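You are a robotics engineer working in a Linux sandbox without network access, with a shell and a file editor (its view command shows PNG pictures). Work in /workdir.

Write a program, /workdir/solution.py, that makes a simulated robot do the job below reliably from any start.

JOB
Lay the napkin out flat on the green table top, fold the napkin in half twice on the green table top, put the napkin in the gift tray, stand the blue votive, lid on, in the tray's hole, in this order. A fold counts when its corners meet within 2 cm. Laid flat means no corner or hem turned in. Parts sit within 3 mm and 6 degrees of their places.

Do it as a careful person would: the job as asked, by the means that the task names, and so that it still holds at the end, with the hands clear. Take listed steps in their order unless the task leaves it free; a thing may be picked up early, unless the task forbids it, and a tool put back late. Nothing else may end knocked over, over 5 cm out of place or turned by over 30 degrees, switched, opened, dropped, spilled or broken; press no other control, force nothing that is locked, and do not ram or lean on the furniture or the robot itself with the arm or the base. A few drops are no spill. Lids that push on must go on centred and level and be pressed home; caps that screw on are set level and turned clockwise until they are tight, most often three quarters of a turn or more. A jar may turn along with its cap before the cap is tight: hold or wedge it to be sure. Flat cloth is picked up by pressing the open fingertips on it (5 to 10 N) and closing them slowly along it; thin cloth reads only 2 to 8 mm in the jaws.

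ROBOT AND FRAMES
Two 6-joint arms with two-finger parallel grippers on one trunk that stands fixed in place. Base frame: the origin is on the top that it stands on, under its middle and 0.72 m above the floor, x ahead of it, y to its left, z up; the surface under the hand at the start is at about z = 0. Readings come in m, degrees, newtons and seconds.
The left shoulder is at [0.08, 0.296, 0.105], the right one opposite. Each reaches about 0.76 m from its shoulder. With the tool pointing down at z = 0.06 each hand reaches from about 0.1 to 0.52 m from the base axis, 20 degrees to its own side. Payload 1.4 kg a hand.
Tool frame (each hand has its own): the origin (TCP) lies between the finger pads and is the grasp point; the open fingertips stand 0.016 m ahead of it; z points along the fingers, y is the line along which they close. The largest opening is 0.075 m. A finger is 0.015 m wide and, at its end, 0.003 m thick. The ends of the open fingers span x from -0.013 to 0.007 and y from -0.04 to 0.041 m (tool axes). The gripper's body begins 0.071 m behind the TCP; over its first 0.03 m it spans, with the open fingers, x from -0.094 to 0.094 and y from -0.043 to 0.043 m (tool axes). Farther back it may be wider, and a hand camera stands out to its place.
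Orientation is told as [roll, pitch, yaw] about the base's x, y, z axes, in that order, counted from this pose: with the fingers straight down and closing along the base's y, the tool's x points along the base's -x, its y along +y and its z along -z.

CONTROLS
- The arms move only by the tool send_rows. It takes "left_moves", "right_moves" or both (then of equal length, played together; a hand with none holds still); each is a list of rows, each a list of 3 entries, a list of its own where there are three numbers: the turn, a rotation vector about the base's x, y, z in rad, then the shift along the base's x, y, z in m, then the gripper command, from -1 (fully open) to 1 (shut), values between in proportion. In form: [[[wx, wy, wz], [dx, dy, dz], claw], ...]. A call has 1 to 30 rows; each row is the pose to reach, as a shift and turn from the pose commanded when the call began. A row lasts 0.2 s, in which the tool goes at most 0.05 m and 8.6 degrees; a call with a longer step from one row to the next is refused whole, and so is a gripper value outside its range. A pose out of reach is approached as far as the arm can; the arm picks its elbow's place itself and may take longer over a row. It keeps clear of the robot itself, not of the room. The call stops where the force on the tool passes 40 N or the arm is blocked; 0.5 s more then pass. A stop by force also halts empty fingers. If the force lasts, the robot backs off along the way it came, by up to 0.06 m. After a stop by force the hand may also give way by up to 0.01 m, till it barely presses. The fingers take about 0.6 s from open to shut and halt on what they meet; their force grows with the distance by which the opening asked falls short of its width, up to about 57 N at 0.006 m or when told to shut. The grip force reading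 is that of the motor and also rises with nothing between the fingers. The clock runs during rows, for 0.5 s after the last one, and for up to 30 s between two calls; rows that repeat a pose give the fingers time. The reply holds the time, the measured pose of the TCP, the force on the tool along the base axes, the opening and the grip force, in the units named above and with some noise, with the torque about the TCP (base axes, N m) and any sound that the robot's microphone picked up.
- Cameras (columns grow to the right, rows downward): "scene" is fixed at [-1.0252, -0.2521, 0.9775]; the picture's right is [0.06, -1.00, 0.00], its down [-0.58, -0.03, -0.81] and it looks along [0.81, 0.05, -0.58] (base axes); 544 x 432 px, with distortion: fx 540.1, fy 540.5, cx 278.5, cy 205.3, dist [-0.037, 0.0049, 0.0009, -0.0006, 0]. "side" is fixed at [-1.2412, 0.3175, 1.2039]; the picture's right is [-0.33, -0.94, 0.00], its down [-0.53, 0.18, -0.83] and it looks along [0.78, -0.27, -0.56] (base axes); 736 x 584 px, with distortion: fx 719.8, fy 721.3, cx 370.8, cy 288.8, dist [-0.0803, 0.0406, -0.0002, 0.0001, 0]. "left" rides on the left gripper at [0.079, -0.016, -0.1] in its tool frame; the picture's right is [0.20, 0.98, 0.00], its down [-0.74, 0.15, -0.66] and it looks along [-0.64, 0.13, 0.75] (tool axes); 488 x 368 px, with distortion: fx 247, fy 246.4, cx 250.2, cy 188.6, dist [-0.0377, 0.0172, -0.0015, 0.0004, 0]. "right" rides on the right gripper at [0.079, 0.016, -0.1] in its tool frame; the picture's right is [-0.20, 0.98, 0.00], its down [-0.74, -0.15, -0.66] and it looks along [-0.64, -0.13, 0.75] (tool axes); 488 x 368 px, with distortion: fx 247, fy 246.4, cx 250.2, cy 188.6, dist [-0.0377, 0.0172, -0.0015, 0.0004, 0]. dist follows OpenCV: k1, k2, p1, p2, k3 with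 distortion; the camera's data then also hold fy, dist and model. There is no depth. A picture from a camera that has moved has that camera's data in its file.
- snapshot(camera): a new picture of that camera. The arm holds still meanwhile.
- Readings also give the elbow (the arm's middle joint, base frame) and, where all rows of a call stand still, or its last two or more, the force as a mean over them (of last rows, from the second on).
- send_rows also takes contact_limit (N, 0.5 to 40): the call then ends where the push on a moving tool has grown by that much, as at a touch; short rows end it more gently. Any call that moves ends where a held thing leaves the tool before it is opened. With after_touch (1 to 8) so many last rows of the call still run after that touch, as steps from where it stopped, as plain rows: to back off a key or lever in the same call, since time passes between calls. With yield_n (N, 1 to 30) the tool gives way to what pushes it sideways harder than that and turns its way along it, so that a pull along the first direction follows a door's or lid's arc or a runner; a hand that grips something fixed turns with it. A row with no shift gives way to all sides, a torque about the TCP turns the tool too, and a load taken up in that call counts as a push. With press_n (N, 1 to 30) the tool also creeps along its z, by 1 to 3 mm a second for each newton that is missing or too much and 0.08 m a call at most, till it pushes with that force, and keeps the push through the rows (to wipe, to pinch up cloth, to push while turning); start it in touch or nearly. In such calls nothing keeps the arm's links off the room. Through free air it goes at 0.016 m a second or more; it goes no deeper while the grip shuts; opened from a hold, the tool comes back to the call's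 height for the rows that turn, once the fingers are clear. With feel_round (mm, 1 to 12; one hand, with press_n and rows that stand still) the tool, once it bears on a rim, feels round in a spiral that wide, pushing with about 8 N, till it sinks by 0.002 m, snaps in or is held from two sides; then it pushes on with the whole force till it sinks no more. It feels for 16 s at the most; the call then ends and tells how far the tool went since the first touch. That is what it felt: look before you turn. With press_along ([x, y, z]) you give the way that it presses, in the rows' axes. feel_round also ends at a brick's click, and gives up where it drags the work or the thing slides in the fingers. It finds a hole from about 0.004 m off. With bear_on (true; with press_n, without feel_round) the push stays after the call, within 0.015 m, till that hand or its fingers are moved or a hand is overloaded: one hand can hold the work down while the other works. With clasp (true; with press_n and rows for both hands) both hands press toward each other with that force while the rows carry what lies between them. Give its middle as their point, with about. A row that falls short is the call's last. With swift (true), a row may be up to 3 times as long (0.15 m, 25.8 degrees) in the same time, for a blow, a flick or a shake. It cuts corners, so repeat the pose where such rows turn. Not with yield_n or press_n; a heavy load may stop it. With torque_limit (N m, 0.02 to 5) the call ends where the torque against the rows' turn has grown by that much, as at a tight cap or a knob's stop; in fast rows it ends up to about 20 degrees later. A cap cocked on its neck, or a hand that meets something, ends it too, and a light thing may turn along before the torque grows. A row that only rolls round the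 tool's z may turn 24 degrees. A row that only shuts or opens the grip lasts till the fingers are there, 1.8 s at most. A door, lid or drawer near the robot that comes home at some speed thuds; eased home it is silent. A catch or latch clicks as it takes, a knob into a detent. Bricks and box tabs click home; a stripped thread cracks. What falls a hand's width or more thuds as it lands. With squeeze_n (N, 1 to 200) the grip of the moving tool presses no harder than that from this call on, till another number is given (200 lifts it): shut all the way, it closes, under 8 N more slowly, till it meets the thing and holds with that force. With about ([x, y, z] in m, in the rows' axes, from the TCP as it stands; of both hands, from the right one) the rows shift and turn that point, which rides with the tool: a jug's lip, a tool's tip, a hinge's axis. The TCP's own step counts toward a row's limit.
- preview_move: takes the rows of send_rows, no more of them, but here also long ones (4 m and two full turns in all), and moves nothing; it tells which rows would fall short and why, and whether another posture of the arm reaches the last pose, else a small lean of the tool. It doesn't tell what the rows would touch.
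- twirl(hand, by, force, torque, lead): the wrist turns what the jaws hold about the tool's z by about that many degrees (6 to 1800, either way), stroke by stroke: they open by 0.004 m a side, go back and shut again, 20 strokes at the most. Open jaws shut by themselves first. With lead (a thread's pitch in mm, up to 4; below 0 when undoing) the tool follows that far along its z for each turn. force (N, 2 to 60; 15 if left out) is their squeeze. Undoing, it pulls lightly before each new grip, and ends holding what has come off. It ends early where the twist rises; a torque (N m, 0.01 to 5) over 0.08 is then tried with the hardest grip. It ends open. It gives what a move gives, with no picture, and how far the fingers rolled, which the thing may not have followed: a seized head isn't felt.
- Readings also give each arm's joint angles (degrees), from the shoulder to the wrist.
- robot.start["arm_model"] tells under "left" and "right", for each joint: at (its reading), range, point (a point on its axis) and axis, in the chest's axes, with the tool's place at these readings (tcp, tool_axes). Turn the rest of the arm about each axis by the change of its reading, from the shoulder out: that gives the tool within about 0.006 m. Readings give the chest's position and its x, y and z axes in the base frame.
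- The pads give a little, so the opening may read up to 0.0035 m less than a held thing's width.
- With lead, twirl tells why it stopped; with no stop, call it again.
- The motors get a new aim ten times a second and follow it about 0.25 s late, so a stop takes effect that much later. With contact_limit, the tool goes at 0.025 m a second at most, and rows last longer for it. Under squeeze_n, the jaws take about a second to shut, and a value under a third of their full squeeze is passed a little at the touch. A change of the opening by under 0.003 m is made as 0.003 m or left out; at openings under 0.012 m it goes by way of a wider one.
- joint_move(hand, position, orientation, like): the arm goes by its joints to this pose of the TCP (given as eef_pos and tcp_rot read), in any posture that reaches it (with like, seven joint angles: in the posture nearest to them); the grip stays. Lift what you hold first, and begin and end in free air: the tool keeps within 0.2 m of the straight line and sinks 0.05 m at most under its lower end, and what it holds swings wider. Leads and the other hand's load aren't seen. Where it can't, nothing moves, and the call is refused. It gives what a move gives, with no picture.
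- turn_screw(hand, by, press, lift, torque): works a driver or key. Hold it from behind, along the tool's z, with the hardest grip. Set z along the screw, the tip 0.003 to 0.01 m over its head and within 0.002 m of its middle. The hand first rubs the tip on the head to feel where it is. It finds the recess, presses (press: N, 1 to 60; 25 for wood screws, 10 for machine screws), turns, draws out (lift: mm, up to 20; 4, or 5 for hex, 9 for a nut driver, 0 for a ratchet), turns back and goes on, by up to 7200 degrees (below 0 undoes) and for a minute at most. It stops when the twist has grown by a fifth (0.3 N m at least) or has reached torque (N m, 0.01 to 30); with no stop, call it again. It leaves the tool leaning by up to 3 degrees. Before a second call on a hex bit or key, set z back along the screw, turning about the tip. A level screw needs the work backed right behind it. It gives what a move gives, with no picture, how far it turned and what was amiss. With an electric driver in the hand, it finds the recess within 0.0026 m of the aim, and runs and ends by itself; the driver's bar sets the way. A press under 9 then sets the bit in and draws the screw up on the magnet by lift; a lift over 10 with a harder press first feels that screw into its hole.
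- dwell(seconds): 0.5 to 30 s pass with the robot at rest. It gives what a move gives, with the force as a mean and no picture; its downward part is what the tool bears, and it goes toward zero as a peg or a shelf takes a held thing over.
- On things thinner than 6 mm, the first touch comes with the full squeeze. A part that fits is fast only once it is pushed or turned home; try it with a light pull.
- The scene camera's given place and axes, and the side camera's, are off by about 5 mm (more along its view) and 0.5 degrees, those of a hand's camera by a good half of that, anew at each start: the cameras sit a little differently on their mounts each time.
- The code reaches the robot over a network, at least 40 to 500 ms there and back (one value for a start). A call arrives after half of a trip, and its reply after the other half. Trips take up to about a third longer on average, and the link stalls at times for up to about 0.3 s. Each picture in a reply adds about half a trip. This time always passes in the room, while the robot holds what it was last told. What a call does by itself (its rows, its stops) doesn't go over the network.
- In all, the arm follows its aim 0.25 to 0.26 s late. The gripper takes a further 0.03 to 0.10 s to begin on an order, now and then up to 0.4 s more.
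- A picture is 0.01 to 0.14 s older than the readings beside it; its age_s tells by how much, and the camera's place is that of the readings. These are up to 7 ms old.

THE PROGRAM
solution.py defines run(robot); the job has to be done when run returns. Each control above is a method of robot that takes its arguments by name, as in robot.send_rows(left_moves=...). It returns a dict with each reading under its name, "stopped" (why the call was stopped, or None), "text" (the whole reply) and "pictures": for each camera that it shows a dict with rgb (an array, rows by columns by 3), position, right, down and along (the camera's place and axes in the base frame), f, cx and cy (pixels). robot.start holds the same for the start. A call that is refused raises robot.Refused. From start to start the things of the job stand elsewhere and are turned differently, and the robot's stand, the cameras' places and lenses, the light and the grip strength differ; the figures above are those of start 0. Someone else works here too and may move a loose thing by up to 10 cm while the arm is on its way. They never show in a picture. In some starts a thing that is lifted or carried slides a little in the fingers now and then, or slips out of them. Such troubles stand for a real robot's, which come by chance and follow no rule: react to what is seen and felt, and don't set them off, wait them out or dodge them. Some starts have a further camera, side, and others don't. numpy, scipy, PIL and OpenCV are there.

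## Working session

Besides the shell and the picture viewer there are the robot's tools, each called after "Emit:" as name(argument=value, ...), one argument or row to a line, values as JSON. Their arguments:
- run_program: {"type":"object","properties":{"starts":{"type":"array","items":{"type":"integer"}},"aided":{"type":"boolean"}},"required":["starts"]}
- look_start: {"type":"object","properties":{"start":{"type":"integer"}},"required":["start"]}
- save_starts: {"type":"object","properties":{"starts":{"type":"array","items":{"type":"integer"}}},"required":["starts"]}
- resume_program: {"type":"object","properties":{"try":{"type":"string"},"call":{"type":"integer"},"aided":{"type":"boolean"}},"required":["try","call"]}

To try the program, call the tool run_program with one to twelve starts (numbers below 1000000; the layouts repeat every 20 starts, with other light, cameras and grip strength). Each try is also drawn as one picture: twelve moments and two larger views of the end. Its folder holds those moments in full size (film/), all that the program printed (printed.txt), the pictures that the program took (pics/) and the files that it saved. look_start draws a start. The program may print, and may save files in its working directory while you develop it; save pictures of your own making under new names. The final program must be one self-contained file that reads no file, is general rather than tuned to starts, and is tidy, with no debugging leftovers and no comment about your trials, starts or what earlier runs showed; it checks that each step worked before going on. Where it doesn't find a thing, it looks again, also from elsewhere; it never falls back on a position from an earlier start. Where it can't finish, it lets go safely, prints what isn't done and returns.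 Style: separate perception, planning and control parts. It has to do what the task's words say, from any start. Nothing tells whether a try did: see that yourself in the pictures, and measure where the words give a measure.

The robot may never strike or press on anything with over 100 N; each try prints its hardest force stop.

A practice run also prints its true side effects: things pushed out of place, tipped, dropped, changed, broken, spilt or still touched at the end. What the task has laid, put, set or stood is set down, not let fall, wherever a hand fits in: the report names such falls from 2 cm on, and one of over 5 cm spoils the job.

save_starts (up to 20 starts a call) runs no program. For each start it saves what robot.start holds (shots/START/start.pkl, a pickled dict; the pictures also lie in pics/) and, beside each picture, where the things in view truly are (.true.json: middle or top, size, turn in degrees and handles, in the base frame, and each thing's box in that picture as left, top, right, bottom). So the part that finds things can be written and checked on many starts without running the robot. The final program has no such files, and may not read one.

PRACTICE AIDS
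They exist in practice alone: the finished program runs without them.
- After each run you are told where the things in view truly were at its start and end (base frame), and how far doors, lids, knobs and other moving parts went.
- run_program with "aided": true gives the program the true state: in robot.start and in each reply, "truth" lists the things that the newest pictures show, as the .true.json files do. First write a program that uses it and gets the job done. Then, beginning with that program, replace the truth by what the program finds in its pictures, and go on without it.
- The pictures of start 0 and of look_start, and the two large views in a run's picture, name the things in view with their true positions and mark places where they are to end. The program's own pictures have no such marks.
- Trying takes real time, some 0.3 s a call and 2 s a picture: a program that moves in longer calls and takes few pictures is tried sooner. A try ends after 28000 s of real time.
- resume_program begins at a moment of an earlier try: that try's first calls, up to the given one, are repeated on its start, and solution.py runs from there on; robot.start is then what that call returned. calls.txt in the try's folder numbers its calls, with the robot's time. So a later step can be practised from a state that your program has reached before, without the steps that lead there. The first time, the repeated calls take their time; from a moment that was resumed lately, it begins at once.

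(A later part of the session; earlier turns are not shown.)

Emit:
run_program(
  starts=[185,186,187,188,189,190,191,192,193,194,195,196],
  aided=true,
)

```text
start 185: the program ran to its end; ended at 978 s after 389 calls; force stops 0; side effects: none; picture: runs/102_start185/film.png
truly, at the start (base frame, m): napkin middle [0.185, -0.069, 0.019], its own corners [[0.143, 0.013, 0.001], [0.228, -0.009, 0.01], [0.179, -0.124, 0.02], [0.195, -0.022, 0.042]], 21% lying open; gift tray top [0.21, -0.707, 0.005], turned 90.0 degrees; votive candle middle [0.012, -0.487, 0.027], turned -153.0 degrees; votive lid middle [0.031, -0.639, 0.015], turned 115.0 degrees; gift tray middle [0.21, -0.67, 0.014], turned -90.0 degrees; door lever middle [0.472, 0.561, 0.301], turned to -0.0 degrees (shut 0.0, open 40.0)
truly, at the end (base frame, m): napkin middle [0.215, -0.013, 0.002], its own corners [[0.36, -0.17, 0.008], [0.055, -0.131, 0.001], [0.073, 0.157, 0.004], [0.363, 0.119, 0.016]], 95% lying open; gift tray top [0.21, -0.707, 0.005], turned 90.0 degrees; votive candle middle [0.21, -0.568, 0.032], turned -108.0 degrees; votive lid middle [0.21, -0.568, 0.068], turned 149.0 degrees; gift tray middle [0.21, -0.67, 0.014], turned -90.0 degrees; door lever middle [0.472, 0.561, 0.301], turned to -0.0 degrees (shut 0.0, open 40.0)
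truly, parts that move: door lever turns from 0 (shut) to 40 (open) degrees: -0 at the start, -0 to -0 on the way, -0 at the end
103 s, done: lay the napkin out flat
174 s, done: fold it in half
595 s, done: lay the napkin out flat
650 s, done: lay the napkin out flat
934 s, done: put the lid on the votive
974 s, done: stand the votive in the tray's hole

start 186: the program ran to its end; ended at 610 s after 266 calls; force stops 0; side effects: none; picture: runs/102_start186/film.png
truly, at the start (base frame, m): napkin middle [0.142, -0.024, 0.018], its own corners [[0.116, 0.065, 0.001], [0.2, 0.022, 0.005], [0.154, -0.085, 0.029], [0.155, 0.017, 0.035]], 23% lying open; green table top top [0.199, -0.32, 0.0], turned 90.0 degrees; gift tray top [0.21, -0.707, 0.005], turned 90.0 degrees; votive candle middle [0.027, -0.549, 0.027], turned 21.0 degrees; votive lid middle [0.014, -0.653, 0.015], turned 82.0 degrees; gift tray middle [0.21, -0.67, 0.014], turned -90.0 degrees; door lever middle [0.472, 0.561, 0.301], turned to -0.0 degrees (shut 0.0, open 40.0)
truly, at the end (base frame, m): napkin middle [0.217, -0.713, 0.009], its own corners [[0.156, -0.762, 0.047], [0.147, -0.776, 0.007], [0.131, -0.765, 0.01], [0.153, -0.758, 0.015]], 26% lying open; green table top top [0.199, -0.32, 0.0], turned 90.0 degrees; gift tray top [0.21, -0.707, 0.005], turned 90.0 degrees; votive candle middle [0.209, -0.568, 0.032], turned 66.0 degrees; votive lid middle [0.209, -0.569, 0.068], turned 119.0 degrees; gift tray middle [0.21, -0.67, 0.014], turned -90.0 degrees; door lever middle [0.472, 0.561, 0.301], turned to -0.0 degrees (shut 0.0, open 40.0)
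truly, parts that move: door lever turns from 0 (shut) to 40 (open) degrees: -0 at the start, -0 to -0 on the way, -0 at the end
379 s, done: lay the napkin out flat
413 s, done: fold it in half
466 s, done: fold it in half again
513 s, done: put it in the tray
574 s, done: put the lid on the votive
607 s, done: stand the votive in the tray's hole

start 187: the program ran to its end; ended at 1095 s after 482 calls; force stops 1, the hardest at 46 N; side effects: none; picture: runs/102_start187/film.png
truly, at the start (base frame, m): napkin middle [0.231, -0.043, 0.017], its own corners [[0.237, 0.052, 0.001], [0.303, -0.024, 0.004], [0.212, -0.098, 0.024], [0.261, -0.015, 0.035]], 23% lying open; green table top top [0.199, -0.32, 0.0], turned 90.0 degrees; gift tray top [0.21, -0.707, 0.005], turned 90.0 degrees; votive candle middle [0.05, -0.543, 0.027], turned -108.0 degrees; votive lid middle [0.012, -0.777, 0.015], turned -164.0 degrees; gift tray middle [0.21, -0.67, 0.014], turned -90.0 degrees; door lever middle [0.472, 0.561, 0.301], turned to -0.0 degrees (shut 0.0, open 40.0)
truly, at the end (base frame, m): napkin middle [0.211, -0.713, 0.011], its own corners [[0.128, -0.756, 0.009], [0.14, -0.739, 0.006], [0.158, -0.743, 0.006], [0.137, -0.762, 0.013]], 25% lying open; gift tray top [0.21, -0.707, 0.005], turned 90.0 degrees; votive candle middle [0.167, -0.55, 0.053], turned -92.0 degrees; votive lid middle [0.221, -0.564, 0.022], turned -62.0 degrees; gift tray middle [0.21, -0.67, 0.014], turned -90.0 degrees; door lever middle [0.472, 0.561, 0.301], turned to -0.0 degrees (shut 0.0, open 40.0)
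truly, parts that move: door lever turns from 0 (shut) to 40 (open) degrees: -0 at the start, -0 to -0 on the way, -0 at the end
817 s, done: lay the napkin out flat
852 s, done: fold it in half
905 s, done: fold it in half again
950 s, done: put it in the tray
1016 s, done: put the lid on the votive

start 188: the program ran to its end; ended at 923 s after 418 calls; force stops 0; side effects: none; picture: runs/102_start188/film.png
truly, at the start (base frame, m): napkin middle [0.181, -0.02, 0.016], its own corners [[0.17, 0.084, 0.001], [0.24, 0.013, 0.001], [0.066, -0.116, 0.001], [0.273, -0.006, 0.001]], 29% lying open; green table top top [0.198, -0.32, 0.0], turned 90.0 degrees; gift tray top [0.21, -0.707, 0.005], turned 90.0 degrees; votive candle middle [0.003, -0.554, 0.027], turned 156.0 degrees; votive lid middle [0.019, -0.657, 0.015], turned -164.0 degrees; gift tray middle [0.21, -0.67, 0.014], turned -90.0 degrees; door lever middle [0.472, 0.561, 0.301], turned to -0.0 degrees (shut 0.0, open 40.0)
truly, at the end (base frame, m): napkin middle [0.222, 0.009, 0.002], its own corners [[0.072, -0.155, 0.003], [0.36, -0.113, 0.001], [0.366, 0.173, 0.003], [0.062, 0.156, 0.001]], 96% lying open; gift tray top [0.21, -0.707, 0.005], turned 90.0 degrees; votive candle middle [0.21, -0.568, 0.032], turned -158.0 degrees; votive lid middle [0.21, -0.568, 0.068], turned -120.0 degrees; gift tray middle [0.21, -0.67, 0.014], turned -90.0 degrees; door lever middle [0.472, 0.561, 0.301], turned to -0.0 degrees (shut 0.0, open 40.0)
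truly, parts that move: door lever turns from 0 (shut) to 40 (open) degrees: -0 at the start, -0 to -0 on the way, -0 at the end
115 s, done: lay the napkin out flat
148 s, done: fold it in half
891 s, done: put the lid on the votive
920 s, done: stand the votive in the tray's hole

start 189: the program ran to its end; ended at 875 s after 312 calls; force stops 0; side effects: none; picture: runs/102_start189/film.png
truly, at the start (base frame, m): napkin middle [0.151, 0.006, 0.016], its own corners [[0.123, 0.09, 0.001], [0.212, 0.055, 0.011], [0.161, -0.067, 0.027], [0.189, 0.037, 0.009]], 23% lying open; green table top top [0.198, -0.32, 0.0], turned 90.0 degrees; gift tray top [0.21, -0.707, 0.005], turned 90.0 degrees; votive candle middle [0.017, -0.524, 0.027], turned -158.0 degrees; votive lid middle [0.022, -0.663, 0.015], turned 148.0 degrees; gift tray middle [0.21, -0.67, 0.014], turned -90.0 degrees; door lever middle [0.472, 0.561, 0.301], turned to -0.0 degrees (shut 0.0, open 40.0)
truly, at the end (base frame, m): napkin middle [0.227, -0.042, 0.004], its own corners [[0.089, 0.044, 0.003], [0.197, -0.201, 0.001], [0.253, -0.137, 0.005], [0.207, 0.151, 0.005]], 52% lying open; gift tray top [0.21, -0.707, 0.005], turned 90.0 degrees; votive candle middle [0.017, -0.524, 0.027], turned -158.0 degrees; votive lid middle [0.022, -0.663, 0.015], turned 148.0 degrees; gift tray middle [0.21, -0.67, 0.014], turned -90.0 degrees; door lever middle [0.472, 0.561, 0.301], turned to -0.0 degrees (shut 0.0, open 40.0)
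truly, parts that move: door lever turns from 0 (shut) to 40 (open) degrees: -0 at the start, -0 to -0 on the way, -0 at the end
401 s, done: lay the napkin out flat
441 s, done: fold it in half

start 190: the program ran to its end; ended at 855 s after 385 calls; force stops 0; side effects: none; picture: runs/102_start190/film.png
truly, at the start (base frame, m): napkin middle [0.195, 0.004, 0.019], its own corners [[0.145, 0.088, 0.001], [0.235, 0.068, 0.005], [0.209, -0.069, 0.042], [0.214, 0.065, 0.035]], 23% lying open; green table top top [0.199, -0.32, 0.0], turned 90.0 degrees; gift tray top [0.21, -0.707, 0.005], turned 90.0 degrees; votive candle middle [0.0, -0.494, 0.027], turned -99.0 degrees; votive lid middle [0.037, -0.628, 0.015], turned 66.0 degrees; gift tray middle [0.21, -0.67, 0.014], turned -90.0 degrees; door lever middle [0.472, 0.561, 0.301], turned to -0.0 degrees (shut 0.0, open 40.0)
truly, at the end (base frame, m): napkin middle [0.211, -0.709, 0.01], its own corners [[0.134, -0.77, 0.006], [0.136, -0.772, 0.01], [0.14, -0.768, 0.023], [0.193, -0.722, 0.006]], 24% lying open; gift tray top [0.21, -0.707, 0.005], turned 90.0 degrees; votive candle middle [0.209, -0.567, 0.032], turned -54.0 degrees; votive lid middle [0.209, -0.567, 0.068], turned 90.0 degrees; gift tray middle [0.21, -0.67, 0.014], turned -90.0 degrees; door lever middle [0.472, 0.561, 0.301], turned to -0.0 degrees (shut 0.0, open 40.0)
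truly, parts that move: door lever turns from 0 (shut) to 40 (open) degrees: -0 at the start, -0 to -0 on the way, -0 at the end
649 s, done: lay the napkin out flat
682 s, done: fold it in half
728 s, done: fold it in half again
772 s, done: put it in the tray
820 s, done: put the lid on the votive
852 s, done: stand the votive in the tray's hole

start 191: the program ran to its end; ended at 405 s after 190 calls; force stops 0; side effects: none; picture: runs/102_start191/film.png
truly, at the start (base frame, m): napkin middle [0.217, -0.062, 0.018], its own corners [[0.178, 0.025, 0.001], [0.277, -0.023, 0.006], [0.212, -0.122, 0.036], [0.228, -0.022, 0.038]], 23% lying open; green table top top [0.198, -0.32, 0.0], turned 90.0 degrees; gift tray top [0.21, -0.707, 0.005], turned 90.0 degrees; votive candle middle [0.076, -0.477, 0.027], turned -94.0 degrees; votive lid middle [0.022, -0.683, 0.015], turned -132.0 degrees; gift tray middle [0.21, -0.67, 0.014], turned -90.0 degrees; door lever middle [0.472, 0.561, 0.301], turned to -0.0 degrees (shut 0.0, open 40.0)
truly, at the end (base frame, m): napkin middle [0.216, -0.713, 0.009], its own corners [[0.139, -0.765, 0.006], [0.137, -0.762, 0.007], [0.133, -0.773, 0.006], [0.138, -0.768, 0.011]], 25% lying open; gift tray top [0.21, -0.707, 0.005], turned 90.0 degrees; votive candle middle [0.211, -0.567, 0.032], turned -64.0 degrees; votive lid middle [0.211, -0.567, 0.068], turned -91.0 degrees; gift tray middle [0.21, -0.67, 0.014], turned -90.0 degrees; door lever middle [0.472, 0.561, 0.301], turned to -0.0 degrees (shut 0.0, open 40.0)
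truly, parts that move: door lever turns from 0 (shut) to 40 (open) degrees: -0 at the start, -0 to -0 on the way, -0 at the end
189 s, done: lay the napkin out flat
221 s, done: fold it in half
275 s, done: fold it in half again
318 s, done: put it in the tray
371 s, done: put the lid on the votive
402 s, done: stand the votive in the tray's hole

start 192: the program ran to its end; ended at 969 s after 405 calls; force stops 0; side effects: none; picture: runs/102_start192/film.png
truly, at the start (base frame, m): napkin middle [0.188, -0.05, 0.02], its own corners [[0.196, 0.054, 0.001], [0.259, -0.029, 0.002], [0.159, -0.112, 0.031], [0.248, -0.025, 0.032]], 22% lying open; green table top top [0.199, -0.32, 0.0], turned 90.0 degrees; gift tray top [0.21, -0.707, 0.005], turned 90.0 degrees; votive candle middle [0.036, -0.545, 0.027], turned 51.0 degrees; votive lid middle [0.033, -0.699, 0.015], turned 88.0 degrees; gift tray middle [0.21, -0.67, 0.014], turned -90.0 degrees; door lever middle [0.472, 0.561, 0.301], turned to -0.0 degrees (shut 0.0, open 40.0)
truly, at the end (base frame, m): napkin middle [0.209, -0.721, 0.01], its own corners [[0.143, -0.764, 0.006], [0.127, -0.748, 0.01], [0.118, -0.761, 0.011], [0.127, -0.768, 0.016]], 25% lying open; green table top top [0.199, -0.32, 0.0], turned 90.0 degrees; gift tray top [0.21, -0.707, 0.005], turned 90.0 degrees; votive candle middle [0.036, -0.545, 0.027], turned 51.0 degrees; votive lid middle [0.033, -0.699, 0.015], turned 88.0 degrees; gift tray middle [0.21, -0.67, 0.014], turned -90.0 degrees; door lever middle [0.472, 0.561, 0.301], turned to -0.0 degrees (shut 0.0, open 40.0)
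truly, parts that move: door lever turns from 0 (shut) to 40 (open) degrees: -0 at the start, -0 to -0 on the way, -0 at the end
806 s, done: lay the napkin out flat
848 s, done: fold it in half
897 s, done: fold it in half again
946 s, done: put it in the tray

start 193: the program ran to its end; ended at 935 s after 377 calls; force stops 0; side effects: none; picture: runs/102_start193/film.png
truly, at the start (base frame, m): napkin middle [0.163, -0.025, 0.019], its own corners [[0.136, 0.062, 0.001], [0.214, 0.025, 0.003], [0.084, -0.108, 0.002], [0.152, 0.015, 0.047]], 20% lying open; green table top top [0.199, -0.32, 0.0], turned 90.0 degrees; gift tray top [0.21, -0.707, 0.005], turned 90.0 degrees; votive candle middle [0.04, -0.598, 0.027], turned 57.0 degrees; votive lid middle [0.01, -0.736, 0.015], turned -107.0 degrees; gift tray middle [0.21, -0.67, 0.014], turned -90.0 degrees; door lever middle [0.472, 0.561, 0.301], turned to -0.0 degrees (shut 0.0, open 40.0)
truly, at the end (base frame, m): napkin middle [0.213, 0.013, 0.003], its own corners [[0.372, -0.133, 0.001], [0.076, -0.141, 0.011], [0.051, 0.165, 0.003], [0.358, 0.159, 0.001]], 93% lying open; green table top top [0.199, -0.32, 0.0], turned 90.0 degrees; gift tray top [0.21, -0.707, 0.005], turned 90.0 degrees; votive candle middle [0.211, -0.567, 0.032], turned 87.0 degrees; votive lid middle [0.211, -0.566, 0.068], turned -75.0 degrees; gift tray middle [0.21, -0.67, 0.014], turned -90.0 degrees
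truly, parts that move: door lever turns from 0 (shut) to 40 (open) degrees: -0 at the start, -0 to -0 on the way, -0 at the end
379 s, done: lay the napkin out flat
423 s, done: fold it in half
894 s, done: put the lid on the votive
931 s, done: stand the votive in the tray's hole

start 194: the program ran to its end; ended at 422 s after 205 calls; force stops 0; side effects: none; picture: runs/102_start194/film.png
truly, at the start (base frame, m): napkin middle [0.154, -0.04, 0.018], its own corners [[0.105, 0.036, 0.001], [0.201, 0.016, 0.006], [0.183, -0.106, 0.037], [0.167, 0.019, 0.046]], 22% lying open; gift tray top [0.21, -0.707, 0.005], turned 90.0 degrees; votive candle middle [0.025, -0.567, 0.027], turned -104.0 degrees; votive lid middle [0.026, -0.754, 0.015], turned -2.0 degrees; gift tray middle [0.21, -0.67, 0.014], turned -90.0 degrees; door lever middle [0.472, 0.561, 0.301], turned to -0.0 degrees (shut 0.0, open 40.0)
truly, at the end (base frame, m): napkin middle [0.216, -0.713, 0.009], its own corners [[0.149, -0.756, 0.007], [0.138, -0.762, 0.009], [0.136, -0.765, 0.01], [0.126, -0.75, 0.009]], 25% lying open; gift tray top [0.21, -0.707, 0.005], turned 90.0 degrees; votive candle middle [0.21, -0.568, 0.032], turned -74.0 degrees; votive lid middle [0.21, -0.567, 0.068], turned 45.0 degrees; gift tray middle [0.21, -0.67, 0.014], turned -90.0 degrees; door lever middle [0.472, 0.561, 0.301], turned to -0.0 degrees (shut 0.0, open 40.0)
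truly, parts that move: door lever turns from 0 (shut) to 40 (open) degrees: -0 at the start, -0 to -0 on the way, -0 at the end
225 s, done: lay the napkin out flat
256 s, done: fold it in half
304 s, done: fold it in half again
346 s, done: put it in the tray
391 s, done: put the lid on the votive
419 s, done: stand the votive in the tray's hole

start 195: the program ran to its end; ended at 442 s after 215 calls; force stops 0; side effects: none; picture: runs/102_start195/film.png
truly, at the start (base frame, m): napkin middle [0.171, 0.011, 0.019], its own corners [[0.202, 0.099, 0.001], [0.246, 0.009, 0.006], [0.138, -0.023, 0.036], [0.218, 0.035, 0.046]], 22% lying open; green table top top [0.199, -0.32, 0.0], turned 90.0 degrees; gift tray top [0.21, -0.707, 0.005], turned 90.0 degrees; votive candle middle [0.031, -0.661, 0.027], turned -30.0 degrees; votive lid middle [0.039, -0.745, 0.015], turned 91.0 degrees; gift tray middle [0.21, -0.67, 0.014], turned -90.0 degrees; door lever middle [0.472, 0.561, 0.301], turned to -0.0 degrees (shut 0.0, open 40.0)
truly, at the end (base frame, m): napkin middle [0.221, -0.715, 0.01], its own corners [[0.134, -0.771, 0.021], [0.144, -0.754, 0.007], [0.138, -0.75, 0.008], [0.134, -0.761, 0.008]], 25% lying open; green table top top [0.199, -0.32, 0.0], turned 90.0 degrees; gift tray top [0.21, -0.707, 0.005], turned 90.0 degrees; votive candle middle [0.026, -0.663, 0.027], turned -38.0 degrees; votive lid middle [0.072, -0.647, 0.028], turned 99.0 degrees; gift tray middle [0.21, -0.67, 0.014], turned -90.0 degrees; door lever middle [0.472, 0.561, 0.301], turned to -0.0 degrees (shut 0.0, open 40.0)
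truly, parts that move: door lever turns from 0 (shut) to 40 (open) degrees: -0 at the start, -0 to -0 on the way, -0 at the end
227 s, done: lay the napkin out flat
264 s, done: fold it in half
308 s, done: fold it in half again
362 s, done: put it in the tray
394 s, done: put the lid on the votive

start 196: the program ran to its end; ended at 965 s after 402 calls; force stops 0; side effects: none; picture: runs/102_start196/film.png
truly, at the start (base frame, m): napkin middle [0.173, 0.003, 0.018], its own corners [[0.132, 0.09, 0.001], [0.229, 0.054, 0.004], [0.178, -0.069, 0.041], [0.212, 0.037, 0.027]], 23% lying open; gift tray top [0.21, -0.707, 0.005], turned 90.0 degrees; votive candle middle [0.019, -0.48, 0.027], turned 77.0 degrees; votive lid middle [0.034, -0.772, 0.015], turned -31.0 degrees; gift tray middle [0.21, -0.67, 0.014], turned -90.0 degrees; door lever middle [0.472, 0.561, 0.301], turned to -0.0 degrees (shut 0.0, open 40.0)
truly, at the end (base frame, m): napkin middle [0.21, -0.017, 0.003], its own corners [[0.192, 0.142, 0.003], [0.202, -0.168, 0.003], [0.105, -0.184, 0.005], [0.093, 0.12, 0.013]], 65% lying open; gift tray top [0.21, -0.707, 0.005], turned 90.0 degrees; votive candle middle [0.211, -0.568, 0.032], turned 121.0 degrees; votive lid middle [0.21, -0.567, 0.068], turned -1.0 degrees; gift tray middle [0.21, -0.67, 0.014], turned -90.0 degrees; door lever middle [0.472, 0.561, 0.301], turned to -0.0 degrees (shut 0.0, open 40.0)
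truly, parts that move: door lever turns from 0 (shut) to 40 (open) degrees: -0 at the start, -0 to -0 on the way, -0 at the end
922 s, done: put the lid on the votive
961 s, done: stand the votive in the tray's hole
```

```bash
cd /workdir; for d in runs/102_start*; do echo "== ${d: -3} $(grep HARD $d/log.txt)"; grep -E "MEET|in tray|UNFIN|Error|^END" $d/log.txt | cut -c1-170; done
```

```text
== 185 HARD True
MEET 1 t174 #71 neat True seen [11, 11] true [11, 12] z [1, 1, 2, 3] ok True
MEET 2 t233 #94 neat True seen [36] true 32 z [6, 8, 9, 1] ok False
MEET 1 t616 #242 neat False seen [] true [303, 280] z [10, 1, 1, 13] ok False
MEET 1 t669 #264 neat False seen [] true [300, 303] z [8, 1, 1, 13] ok False
UNFINISHED the napkin would not come right
END 6 t978 #389
== 186 HARD False
MEET 1 t413 #171 neat True seen [17, 10] true [7, 2] z [25, 4, 1, 7] ok False
MEET 2 t466 #194 neat True seen [16] true 37 z [30, 1, 1, 12] ok True
 in tray True t510 #210 25 [[156, -762, 47], [147, -776, 7], [131, -765, 10], [153, -759, 15]]
END 6 t610 #266
== 187 HARD True
MEET 1 t852 #358 neat True seen [4, 7] true [9, 6] z [5, 1, 14, 8] ok True
MEET 2 t905 #382 neat True seen [14] true 24 z [3, 2, 1, 8] ok True
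 in tray True t947 #398 33 [[128, -756, 9], [140, -739, 6], [158, -743, 6], [137, -762, 13]]
UNFINISHED the votive would not go into the hole
END 5 t1095 #482
== 188 HARD True
MEET 1 t148 #70 neat True seen [5, 11] true [20, 8] z [1, 3, 4, 1] ok True
MEET 2 t205 #91 neat False seen [] true 40 z [3, 2, 5, 2] ok False
UNFINISHED the napkin would not come right
END 6 t923 #418
== 189 HARD False
MEET 1 t441 #164 neat True seen [14, 1] true [12, 7] z [1, 3, 6, 4] ok True
MEET 2 t510 #186 neat False seen [] true 107 z [1, 4, 6, 1] ok False
UNFINISHED the napkin would not come right
UNFINISHED the votive was not found
END 0 t875 #312
== 190 HARD False
MEET 1 t682 #301 neat True seen [8, 6] true [9, 7] z [5, 1, 12, 17] ok True
MEET 2 t728 #324 neat True seen [10] true 9 z [1, 3, 16, 1] ok True
 in tray True t770 #340 76 [[134, -770, 6], [136, -772, 10], [140, -768, 23], [193, -722, 6]]
END 6 t855 #385
== 191 HARD True
MEET 1 t221 #100 neat True seen [4, 2] true [8, 3] z [8, 1, 1, 2] ok True
MEET 2 t275 #123 neat True seen [5] true 12 z [1, 2, 1, 3] ok True
 in tray True t316 #139 12 [[139, -765, 6], [137, -762, 7], [133, -773, 6], [138, -768, 11]]
END 6 t405 #190
== 192 HARD False
MEET 1 t848 #353 neat True seen [4, 10] true [18, 6] z [20, 1, 4, 6] ok True
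MEET 2 t897 #376 neat True seen [9] true 31 z [1, 7, 4, 7] ok True
 in tray True t943 #392 25 [[143, -764, 6], [127, -748, 10], [118, -761, 11], [127, -768, 16]]
UNFINISHED the votive was not found
END 4 t969 #405
== 193 HARD False
MEET 1 t423 #170 neat True seen [0, 0] true [5, 1] z [1, 1, 5, 7] ok True
MEET 2 t477 #193 neat True seen [26] true 16 z [1, 1, 1, 1] ok False
UNFINISHED the napkin would not come right
END 6 t935 #377
== 194 HARD True
MEET 1 t256 #121 neat True seen [1, 1] true [10, 0] z [12, 22, 4, 1] ok True
MEET 2 t304 #142 neat True seen [21] true 21 z [2, 2, 10, 12] ok False
 in tray True t343 #158 24 [[149, -756, 7], [138, -762, 9], [136, -765, 10], [126, -750, 9]]
END 6 t422 #205
== 195 HARD False
MEET 1 t264 #119 neat True seen [4, 2] true [3, 11] z [23, 5, 1, 5] ok True
MEET 2 t308 #142 neat True seen [2] true 10 z [25, 1, 3, 6] ok True
 in tray True t360 #160 21 [[134, -771, 21], [144, -754, 7], [138, -750, 8], [134, -761, 8]]
UNFINISHED the votive was not found
END 5 t442 #215
== 196 HARD True
UNFINISHED the napkin would not come right
END 6 t964 #402
```

```bash
cd /workdir; for s in 187 189 192 195; do echo "== $s"; awk '/in tray|UNFINISHED the napkin/{f=1} f' runs/102_start$s/log.txt | cut -c1-200; done; cat src/n_parts.py src/k_partplan.py
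```

```text
== 187
 in tray True t947 #398 33 [[128, -756, 9], [140, -739, 6], [158, -743, 6], [137, -762, 13]]
DONE 4 t950 #400 0.25 gaps [18, 11] spread 33 [[128, -756, 9], [140, -739, 6], [158, -743, 6], [137, -762, 13]]
   found votive t953 #403 [50, -543, 2] tip [22, -523, 125] 0.0749 lid [12, -777, 15] 0 dle [50, -543, 27] 0
   found lid t956 #406 [11, -778, 5] tip [-72, -811, 143] 0.0749 lid [12, -777, 15] 0 dle [50, -543, 27] 0
   took t968 #411 None tip [11, -776, 92] 0.0749 lid [55, -696, 15] 0 dle [50, -543, 27] 0
   found votive t971 #413 [47, -542, 4] tip [72, -509, 127] 0.0749 lid [55, -696, 15] 0 dle [50, -543, 27] 0
   found lid t973 #415 [53, -695, 2] tip [28, -758, 119] 0.0749 lid [55, -696, 15] 0 dle [50, -543, 27] 0
   took t986 #421 [-2, 0, 15] tip [54, -695, 16] 0.0072 lid [55, -696, 15] 0 dle [50, -543, 27] 0
   lowered t992 #425 ([0, 0, 13], [50, -541, 49]) tip [49, -541, 84] 0.0072 lid [48, -543, 85] 1 dle [50, -543, 27] 0
   seated t1013 #428 (True, 0) tip [50, -540, 63] 0.0072 lid [48, -543, 85] 1 dle [50, -543, 27] 0
DONE 5 t1016 #431 0.25 gaps [18, 11] spread 33 [[128, -756, 9], [140, -739, 6], [158, -743, 6], [137, -762, 13]]
   found tray t1020 #433 [210, -670, 1] tip [132, -625, 347] 0.0749 lid [50, -542, 63] 0 dle [50, -542, 27] 0
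   found votive t1023 #435 [49, -543, 2] tip [6, -577, 131] 0.0749 lid [50, -542, 63] 0 dle [50, -542, 27] 0
   took t1034 #441 [-1, 0, 33] tip [49, -542, 33] 0.0533 lid [50, -542, 63] 0 dle [50, -542, 27] 0
   ! send_rows 1037.0 stopped in row 8 (right hand): the held thing left the tool; the commanded pose is now the measured one []
   go: stopped in row 8 (right hand): the held thing left the tool; {'r': [184, -562, 87]}
   carry failed t1037 #442 None tip [184, -562, 87] 0.0284 lid [50, -542, 63] 0 dle [50, -542, 27] 0
   set back t1040 #444 None tip [184, -563, 156] 0.0749 lid [50, -542, 63] 0 dle [50, -542, 27] 0
   found tray t1044 #446 [209, -673, 1] tip [215, -669, 277] 0.0749 lid [221, -564, 22] 180 dle [167, -550, 53] 90
   found votive t1050 #451 [165, -551, 3] tip [168, -591, 123] 0.0749 lid [221, -564, 22] 180 dle [167, -550, 53] 90
   took t1058 #456 None tip [165, -551, 158] 0.0749 lid [221, -564, 22] 180 dle [167, -550, 53] 90
   found tray t1062 #458 [208, -673, 0] tip [99, -670, 291] 0.0749 lid [221, -564, 22] 180 dle [167, -550, 53] 90
   found votive t1066 #463 [166, -553, 3] tip [163, -582, 126] 0.0749 lid [221, -564, 22] 180 dle [167, -550, 53] 90
   took t1075 #468 None tip [166, -554, 157] 0.0749 lid [221, -564, 22] 180 dle [167, -550, 53] 90
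   found tray t1079 #470 [209, -673, 0] tip [83, -656, 285] 0.0749 lid [221, -564, 22] 180 dle [167, -550, 53] 90
   found votive t1084 #475 [166, -552, 4] tip [163, -590, 129] 0.0749 lid [221, -564, 22] 180 dle [167, -550, 53] 90
   took t1092 #480 None tip [166, -553, 160] 0.0749 lid [221, -564, 22] 180 dle [167, -550, 53] 90
UNFINISHED the votive would not go into the hole
END 5 t1095 #482
== 189
UNFINISHED the napkin would not come right
UNFINISHED the votive was not found
END 0 t875 #312
== 192
 in tray True t943 #392 25 [[143, -764, 6], [127, -748, 10], [118, -761, 11], [127, -768, 16]]
DONE 4 t946 #394 0.25 gaps [16, 16] spread 25 [[143, -764, 6], [127, -748, 10], [118, -761, 11], [127, -768, 16]]
UNFINISHED the votive was not found
END 4 t969 #405
== 195
 in tray True t360 #160 21 [[134, -771, 21], [144, -754, 7], [138, -750, 8], [134, -761, 8]]
DONE 4 t362 #162 0.25 gaps [7, 10] spread 21 [[134, -771, 21], [144, -754, 7], [138, -750, 8], [134, -761, 8]]
   found votive t367 #167 [32, -667, 1] tip [82, -545, 328] 0.0745 lid [39, -745, 15] 0 dle [31, -661, 27] 0
   found lid t370 #170 [39, -750, 2] tip [8, -717, 118] 0.0745 lid [39, -745, 15] 0 dle [31, -661, 27] 0
   took t381 #176 [4, 0, 18] tip [38, -750, 20] 0.0072 lid [39, -745, 15] 0 dle [31, -661, 27] 0
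   lowered t386 #182 ([4, 0, 25], [31, -664, 51]) tip [31, -664, 94] 0.0072 lid [30, -661, 83] 1 dle [31, -661, 27] 0
   seated t390 #184 (True, -3) tip [32, -664, 73] 0.0072 lid [30, -661, 83] 1 dle [31, -661, 27] 0
DONE 5 t394 #187 0.25 gaps [7, 10] spread 21 [[134, -771, 21], [144, -754, 7], [138, -750, 8], [134, -761, 8]]
   found tray t398 #189 [169, -633, -1] tip [133, -660, 292] 0.0751 lid [32, -661, 63] 0 dle [31, -661, 27] 0
   found votive t400 #191 [31, -660, 4] tip [14, -683, 134] 0.0751 lid [32, -661, 63] 0 dle [31, -661, 27] 0
   took t411 #197 [-2, 0, 34] tip [31, -658, 36] 0.0529 lid [32, -661, 63] 0 dle [31, -661, 27] 0
   ! send_rows 413.1 stopped in row 5 (right hand): the held thing left the tool; the commanded pose is now the measured one []
   go: stopped in row 5 (right hand): the held thing left the tool; {'r': [65, -631, 95]}
   carry failed t413 #198 None tip [65, -631, 95] 0.0239 lid [32, -661, 63] 0 dle [31, -661, 27] 0
   set back t416 #200 None tip [64, -630, 166] 0.0751 lid [32, -661, 63] 0 dle [31, -661, 27] 0
   found tray t420 #202 [209, -672, 0] tip [129, -651, 312] 0.0751 lid [72, -647, 28] 62 dle [26, -663, 27] 0
UNFINISHED the votive was not found
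END 5 t442 #215
class Parts:
    """What the hands do with the lid and the votive."""

    SQUEEZE, TOUCH, GUARD = 30, 5, 12
    MOVED = 0.024        # a thing that is farther than this from where it was seen has been moved

    def __init__(self, motion, eyes):
        self.motion, self.eyes = motion, eyes

    def see(self, camera):
        return PartView(self.eyes.picture(camera), self.eyes.open_table)

    def nearest_hand(self, point):
        return min(HANDS, key=lambda h: np.linalg.norm(point[:2] - self.motion.arms[h].chain.foot))

    def search(self, name, find, radius, last=None):
        """Looks for a thing with a hand: where it was last, where the scene camera sees it, then all over the table.
        Returns its pose and the view."""
        def places():
            if last is not None:
                yield last.place, radius + 0.06
            seen = find(self.see("scene"))
            if seen:
                yield seen.place, radius + 0.03
            x0, x1, y0, y1 = self.eyes.calibration.extent
            for hand, y in itertools.product(HANDS[::-1], (0.3, 0.45, -0.15)):
                foot = self.motion.arms[hand].chain.foot
                if y0 + 0.05 < foot[1] + SIGN[hand] * y < y1:
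                    yield np.array([0.7 * x0 + 0.3 * x1, foot[1] + SIGN[hand] * y]), 0.24

        for place, reach in places():
            hand = self.nearest_hand(place)
            view = PartView(self.eyes.look({hand: disc_points(place, reach)}, lowest=0.12)[0], self.eyes.open_table)
            pose = find(view)
            if pose:
                return pose, view
        raise Unfinished(f"the {name} was not found")

    def shift(self, hand, by, **options):
        return self.motion.go({hand: Move(self.motion.aim(hand)[0] + by)}, **options)

    def holds(self, hand, shape):
        width = FIN_THICKNESS if shape is LID else 2 * VOTIVE_RADIUS
        return self.motion.opening[hand] == 0 and -0.004 < self.motion.reading(hand, "opening") - width < 0.003

    def height(self, hand, held):
        return held.carried_by(Pose(*self.motion.tip(hand))).place[2]

    def let_go(self, hand, shape):
        self.motion.go({hand: Move(opening=FULL_OPENING)}, least_rows=3, rest=1)
        self.shift(hand, UP * (0.045 if shape is LID else 0.07), speed=0.12, rest=1)

    def take(self, hand, shape, pose, q):
        """Grips the lid or the votive in posture q, looking on the way down.
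        Returns its pose in the tool's frame, or None if it has not been taken."""
        motion, arm = self.motion, self.motion.arms[hand]
        tip, axes = arm.tip(q)
        opening, rise = (0.04, 0.03) if shape is LID else (FULL_OPENING, 0.052)
        above = arm.follow(tip + UP * max(rise, 0.075), axes, q, motion.balls(OTHER[hand]))[0]
        if motion.travel({hand: above}, FULL_OPENING, floor=0.088) or motion.go({hand: Move(tip + UP * rise, axes)}, rest=1):
            return None
        touched = False
        for _ in range(5):
            view = self.see(hand)
            pose = view.round_thing_near(shape, pose)
            miss = None if pose is None else grip_tips(shape, pose, axes) - view.view.tool.place
            if miss is None or np.linalg.norm(miss[:2]) > (0.007 if touched else self.MOVED):
                break
            if np.linalg.norm(miss) < 0.0035:
                motion.go({hand: Move(opening=0.0)}, least_rows=3, rest=1, squeeze_n=self.SQUEEZE)
                if not self.holds(hand, shape):
                    break
                held = pose.within(view.view.tool)
                return Pose(held.place * [1, 0, 1], held.axes)
            aim = motion.aim(hand)[0]
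            touched = motion.go({hand: [Move(aim + miss * [1, 1, 0], opening=opening), Move(aim + miss)]},
                                speed=0.05, least_rows=2, rest=1, contact_limit=self.GUARD)
        self.let_go(hand, shape)
        return None

    def carry(self, hand, shape, held, place, clear):
        """Brings the held thing above `place`, its underside at the height `clear`. Returns whether it got there."""
        motion, arm = self.motion, self.motion.arms[hand]
        tip, axes = motion.aim(hand)
        cost, q = part_placing(arm, held, place, wrap(yaw_of(axes) - arm.facing(tip)))
        if not np.isfinite(cost):
            return False
        end, end_axes = arm.tip(q)
        lift = Move(tip + UP * max(clear - (tip + axes @ held.place)[2], 0.0))
        over = Move(end + UP * (clear - place[2]), end_axes)
        if motion.plan({hand: [lift, over]})[1] < 0.004:
            stopped = motion.go({hand: [lift, over]}, speed=0.14, rest=1)
        else:
            above = arm.follow(over.point, end_axes, q, motion.balls(OTHER[hand]))[0]
            stopped = motion.travel({hand: above}, floor=over.point[2] - 0.005)
        return not stopped and self.holds(hand, shape)

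    def lower(self, hand, shape, held, target, heights):
        """Lowers the held thing through these heights over its place, which `target` finds in each new picture.
        Returns its pose in the tool's frame and the place, once it is upright and centred at the last height."""
        motion, place = self.motion, None
        for height in heights + heights[-1:] * 3:
            view = self.see(hand)
            tool = view.view.tool
            thing = view.held(shape, held.carried_by(tool), tool.axes[:, 1])
            if thing is None or not self.holds(hand, shape):
                return held, None
            held = thing.within(tool)
            view.hide(shape, thing)
            place = target(view)
            if place is None:
                return held, None
            miss, level = place + UP * height - thing.place, thing.tilt < np.radians(4)
            if height == heights[-1] and np.linalg.norm(miss * [1, 1, 0.3]) < 0.0018 and level:
                break
            aim, axes = motion.aim(hand)
            axes = axes if level else upright_axes(held, yaw_of(axes))
            by = miss if level else place + UP * height - axes @ held.place - tool.place
            paths, short = motion.plan({hand: [Move(aim + by * [1, 1, 0], axes), Move(aim + by)]}, 0.08)
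            askew = turn_vector(motion.arms[hand].tip(paths[hand][-1][0])[1] @ axes.T)
            if np.linalg.norm(miss[:2]) > self.MOVED or short > 0.003 or np.linalg.norm(askew) > 0.04 or motion.play(paths, rest=1):
                return held, None
        return held, place

    def seat(self, hand, held, place, force, home):
        """Sets the held thing down on the place right under it and presses it home, feeling for the way in
        unless it is clearly there. Returns whether it got there."""
        motion = self.motion
        self.shift(hand, -UP * (self.height(hand, held) - place[2] + 0.006), speed=0.025, contact_limit=self.TOUCH)
        for feel, allowance in (({}, 0.0), ({"feel_round": 4}, 0.005)):
            motion.play({hand: [(motion.aimed_joints(hand), 0.0)] * 8}, press_n=force, press_along=[0, 0, -1], **feel)
            if self.height(hand, held) - place[2] < home + allowance:
                return True
        return False

    def set_back(self, hand, shape, held, place):
        """Stands the held thing on the table at the place where it was taken, and lets go."""
        if self.holds(hand, shape):
            self.carry(hand, shape, held, place, 0.07)
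            for _ in range(3):
                height = self.height(hand, held)
                if height > 0.004:
                    self.shift(hand, -UP * (height + 0.003), contact_limit=self.GUARD)
        self.let_go(hand, shape)
def cheapest_posture(arm, tips, axes, costs, rise, neighbour=None):
    """Of these fingertip places and tool axes, the cheapest that the arm reaches with room to spare, also `rise`
    higher: its cost and joint angles. The cost is infinite if there is none."""
    outward = at_height(heading(arm.facing(tips.mean(0))), 0.0)
    (q, reached), (above, reached_above) = arm.reach(tips, axes), arm.reach(tips + UP * rise + 0.006 * outward, axes)
    room = np.minimum(arm.clearance(q, neighbour), arm.clearance(above, neighbour))
    costs = costs + 0.3 * (q[:, 5] / np.radians(100)) ** 4 + 20 * np.maximum(0.02 - room, 0)
    costs = np.where(reached & reached_above & (room > 0), costs, np.inf)
    return float(costs.min()), q[np.argmin(costs)]


def grip_tips(shape, pose, axes):
    """Where the fingertips go to hold the lid by its fin, or the votive by its sides."""
    height, depth = (FIN_MIDDLE, 0.003) if shape is LID else (0.04, 0.007)
    return pose.place + UP * height + axes[..., 2] * (depth - 0.6 * FINGER_WIDTH * np.abs(axes[..., 2, :1]))


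def part_grip(arm, shape, pose, fin_yaw=None):
    """The cost and the joint angles of the best grip on the lid or the votive."""
    yaws = YAWS if fin_yaw is None else YAWS + fin_yaw
    yaw, lean = (x.ravel() for x in np.meshgrid(yaws, np.radians([0, 10, -10, 20, -20, 30, -30, 40, -40])))
    axes = turn(yaw[:, None] * UP) @ TOOL_DOWN @ turn(lean[:, None] * [0.0, 1.0, 0.0])
    askew = 0.0 if fin_yaw is None else np.abs(wrap(yaw - fin_yaw, np.pi))
    costs = (lean / np.radians(25)) ** 2 + np.where(askew < np.radians(50), (askew / np.radians(20)) ** 2, np.inf)
    return cheapest_posture(arm, grip_tips(shape, pose, axes), axes, costs, 0.035)


def upright_axes(held, yaw):
    """Tool axes of about that yaw with which a thing stands upright that is `held` in the tool's frame."""
    axes = turn(np.asarray(yaw)[..., None] * UP) @ TOOL_DOWN
    own_up = axes @ held.axes[:, 2]
    return turn(np.cross(own_up, UP) * np.arccos(np.clip(own_up[..., 2:], -1, 1))
                / (np.linalg.norm(own_up[..., :2], axis=-1, keepdims=True) + 1e-9)) @ axes


def part_placing(arm, held, place, roll):
    """The cost and the joint angles with which a held thing stands upright at `place`, the wrist's roll near `roll`."""
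    axes = upright_axes(held, YAWS)
    costs = 0.1 * np.abs(wrap(YAWS - arm.facing(place) - roll))
    return cheapest_posture(arm, place - axes @ held.place, axes, costs, 0.04)
```

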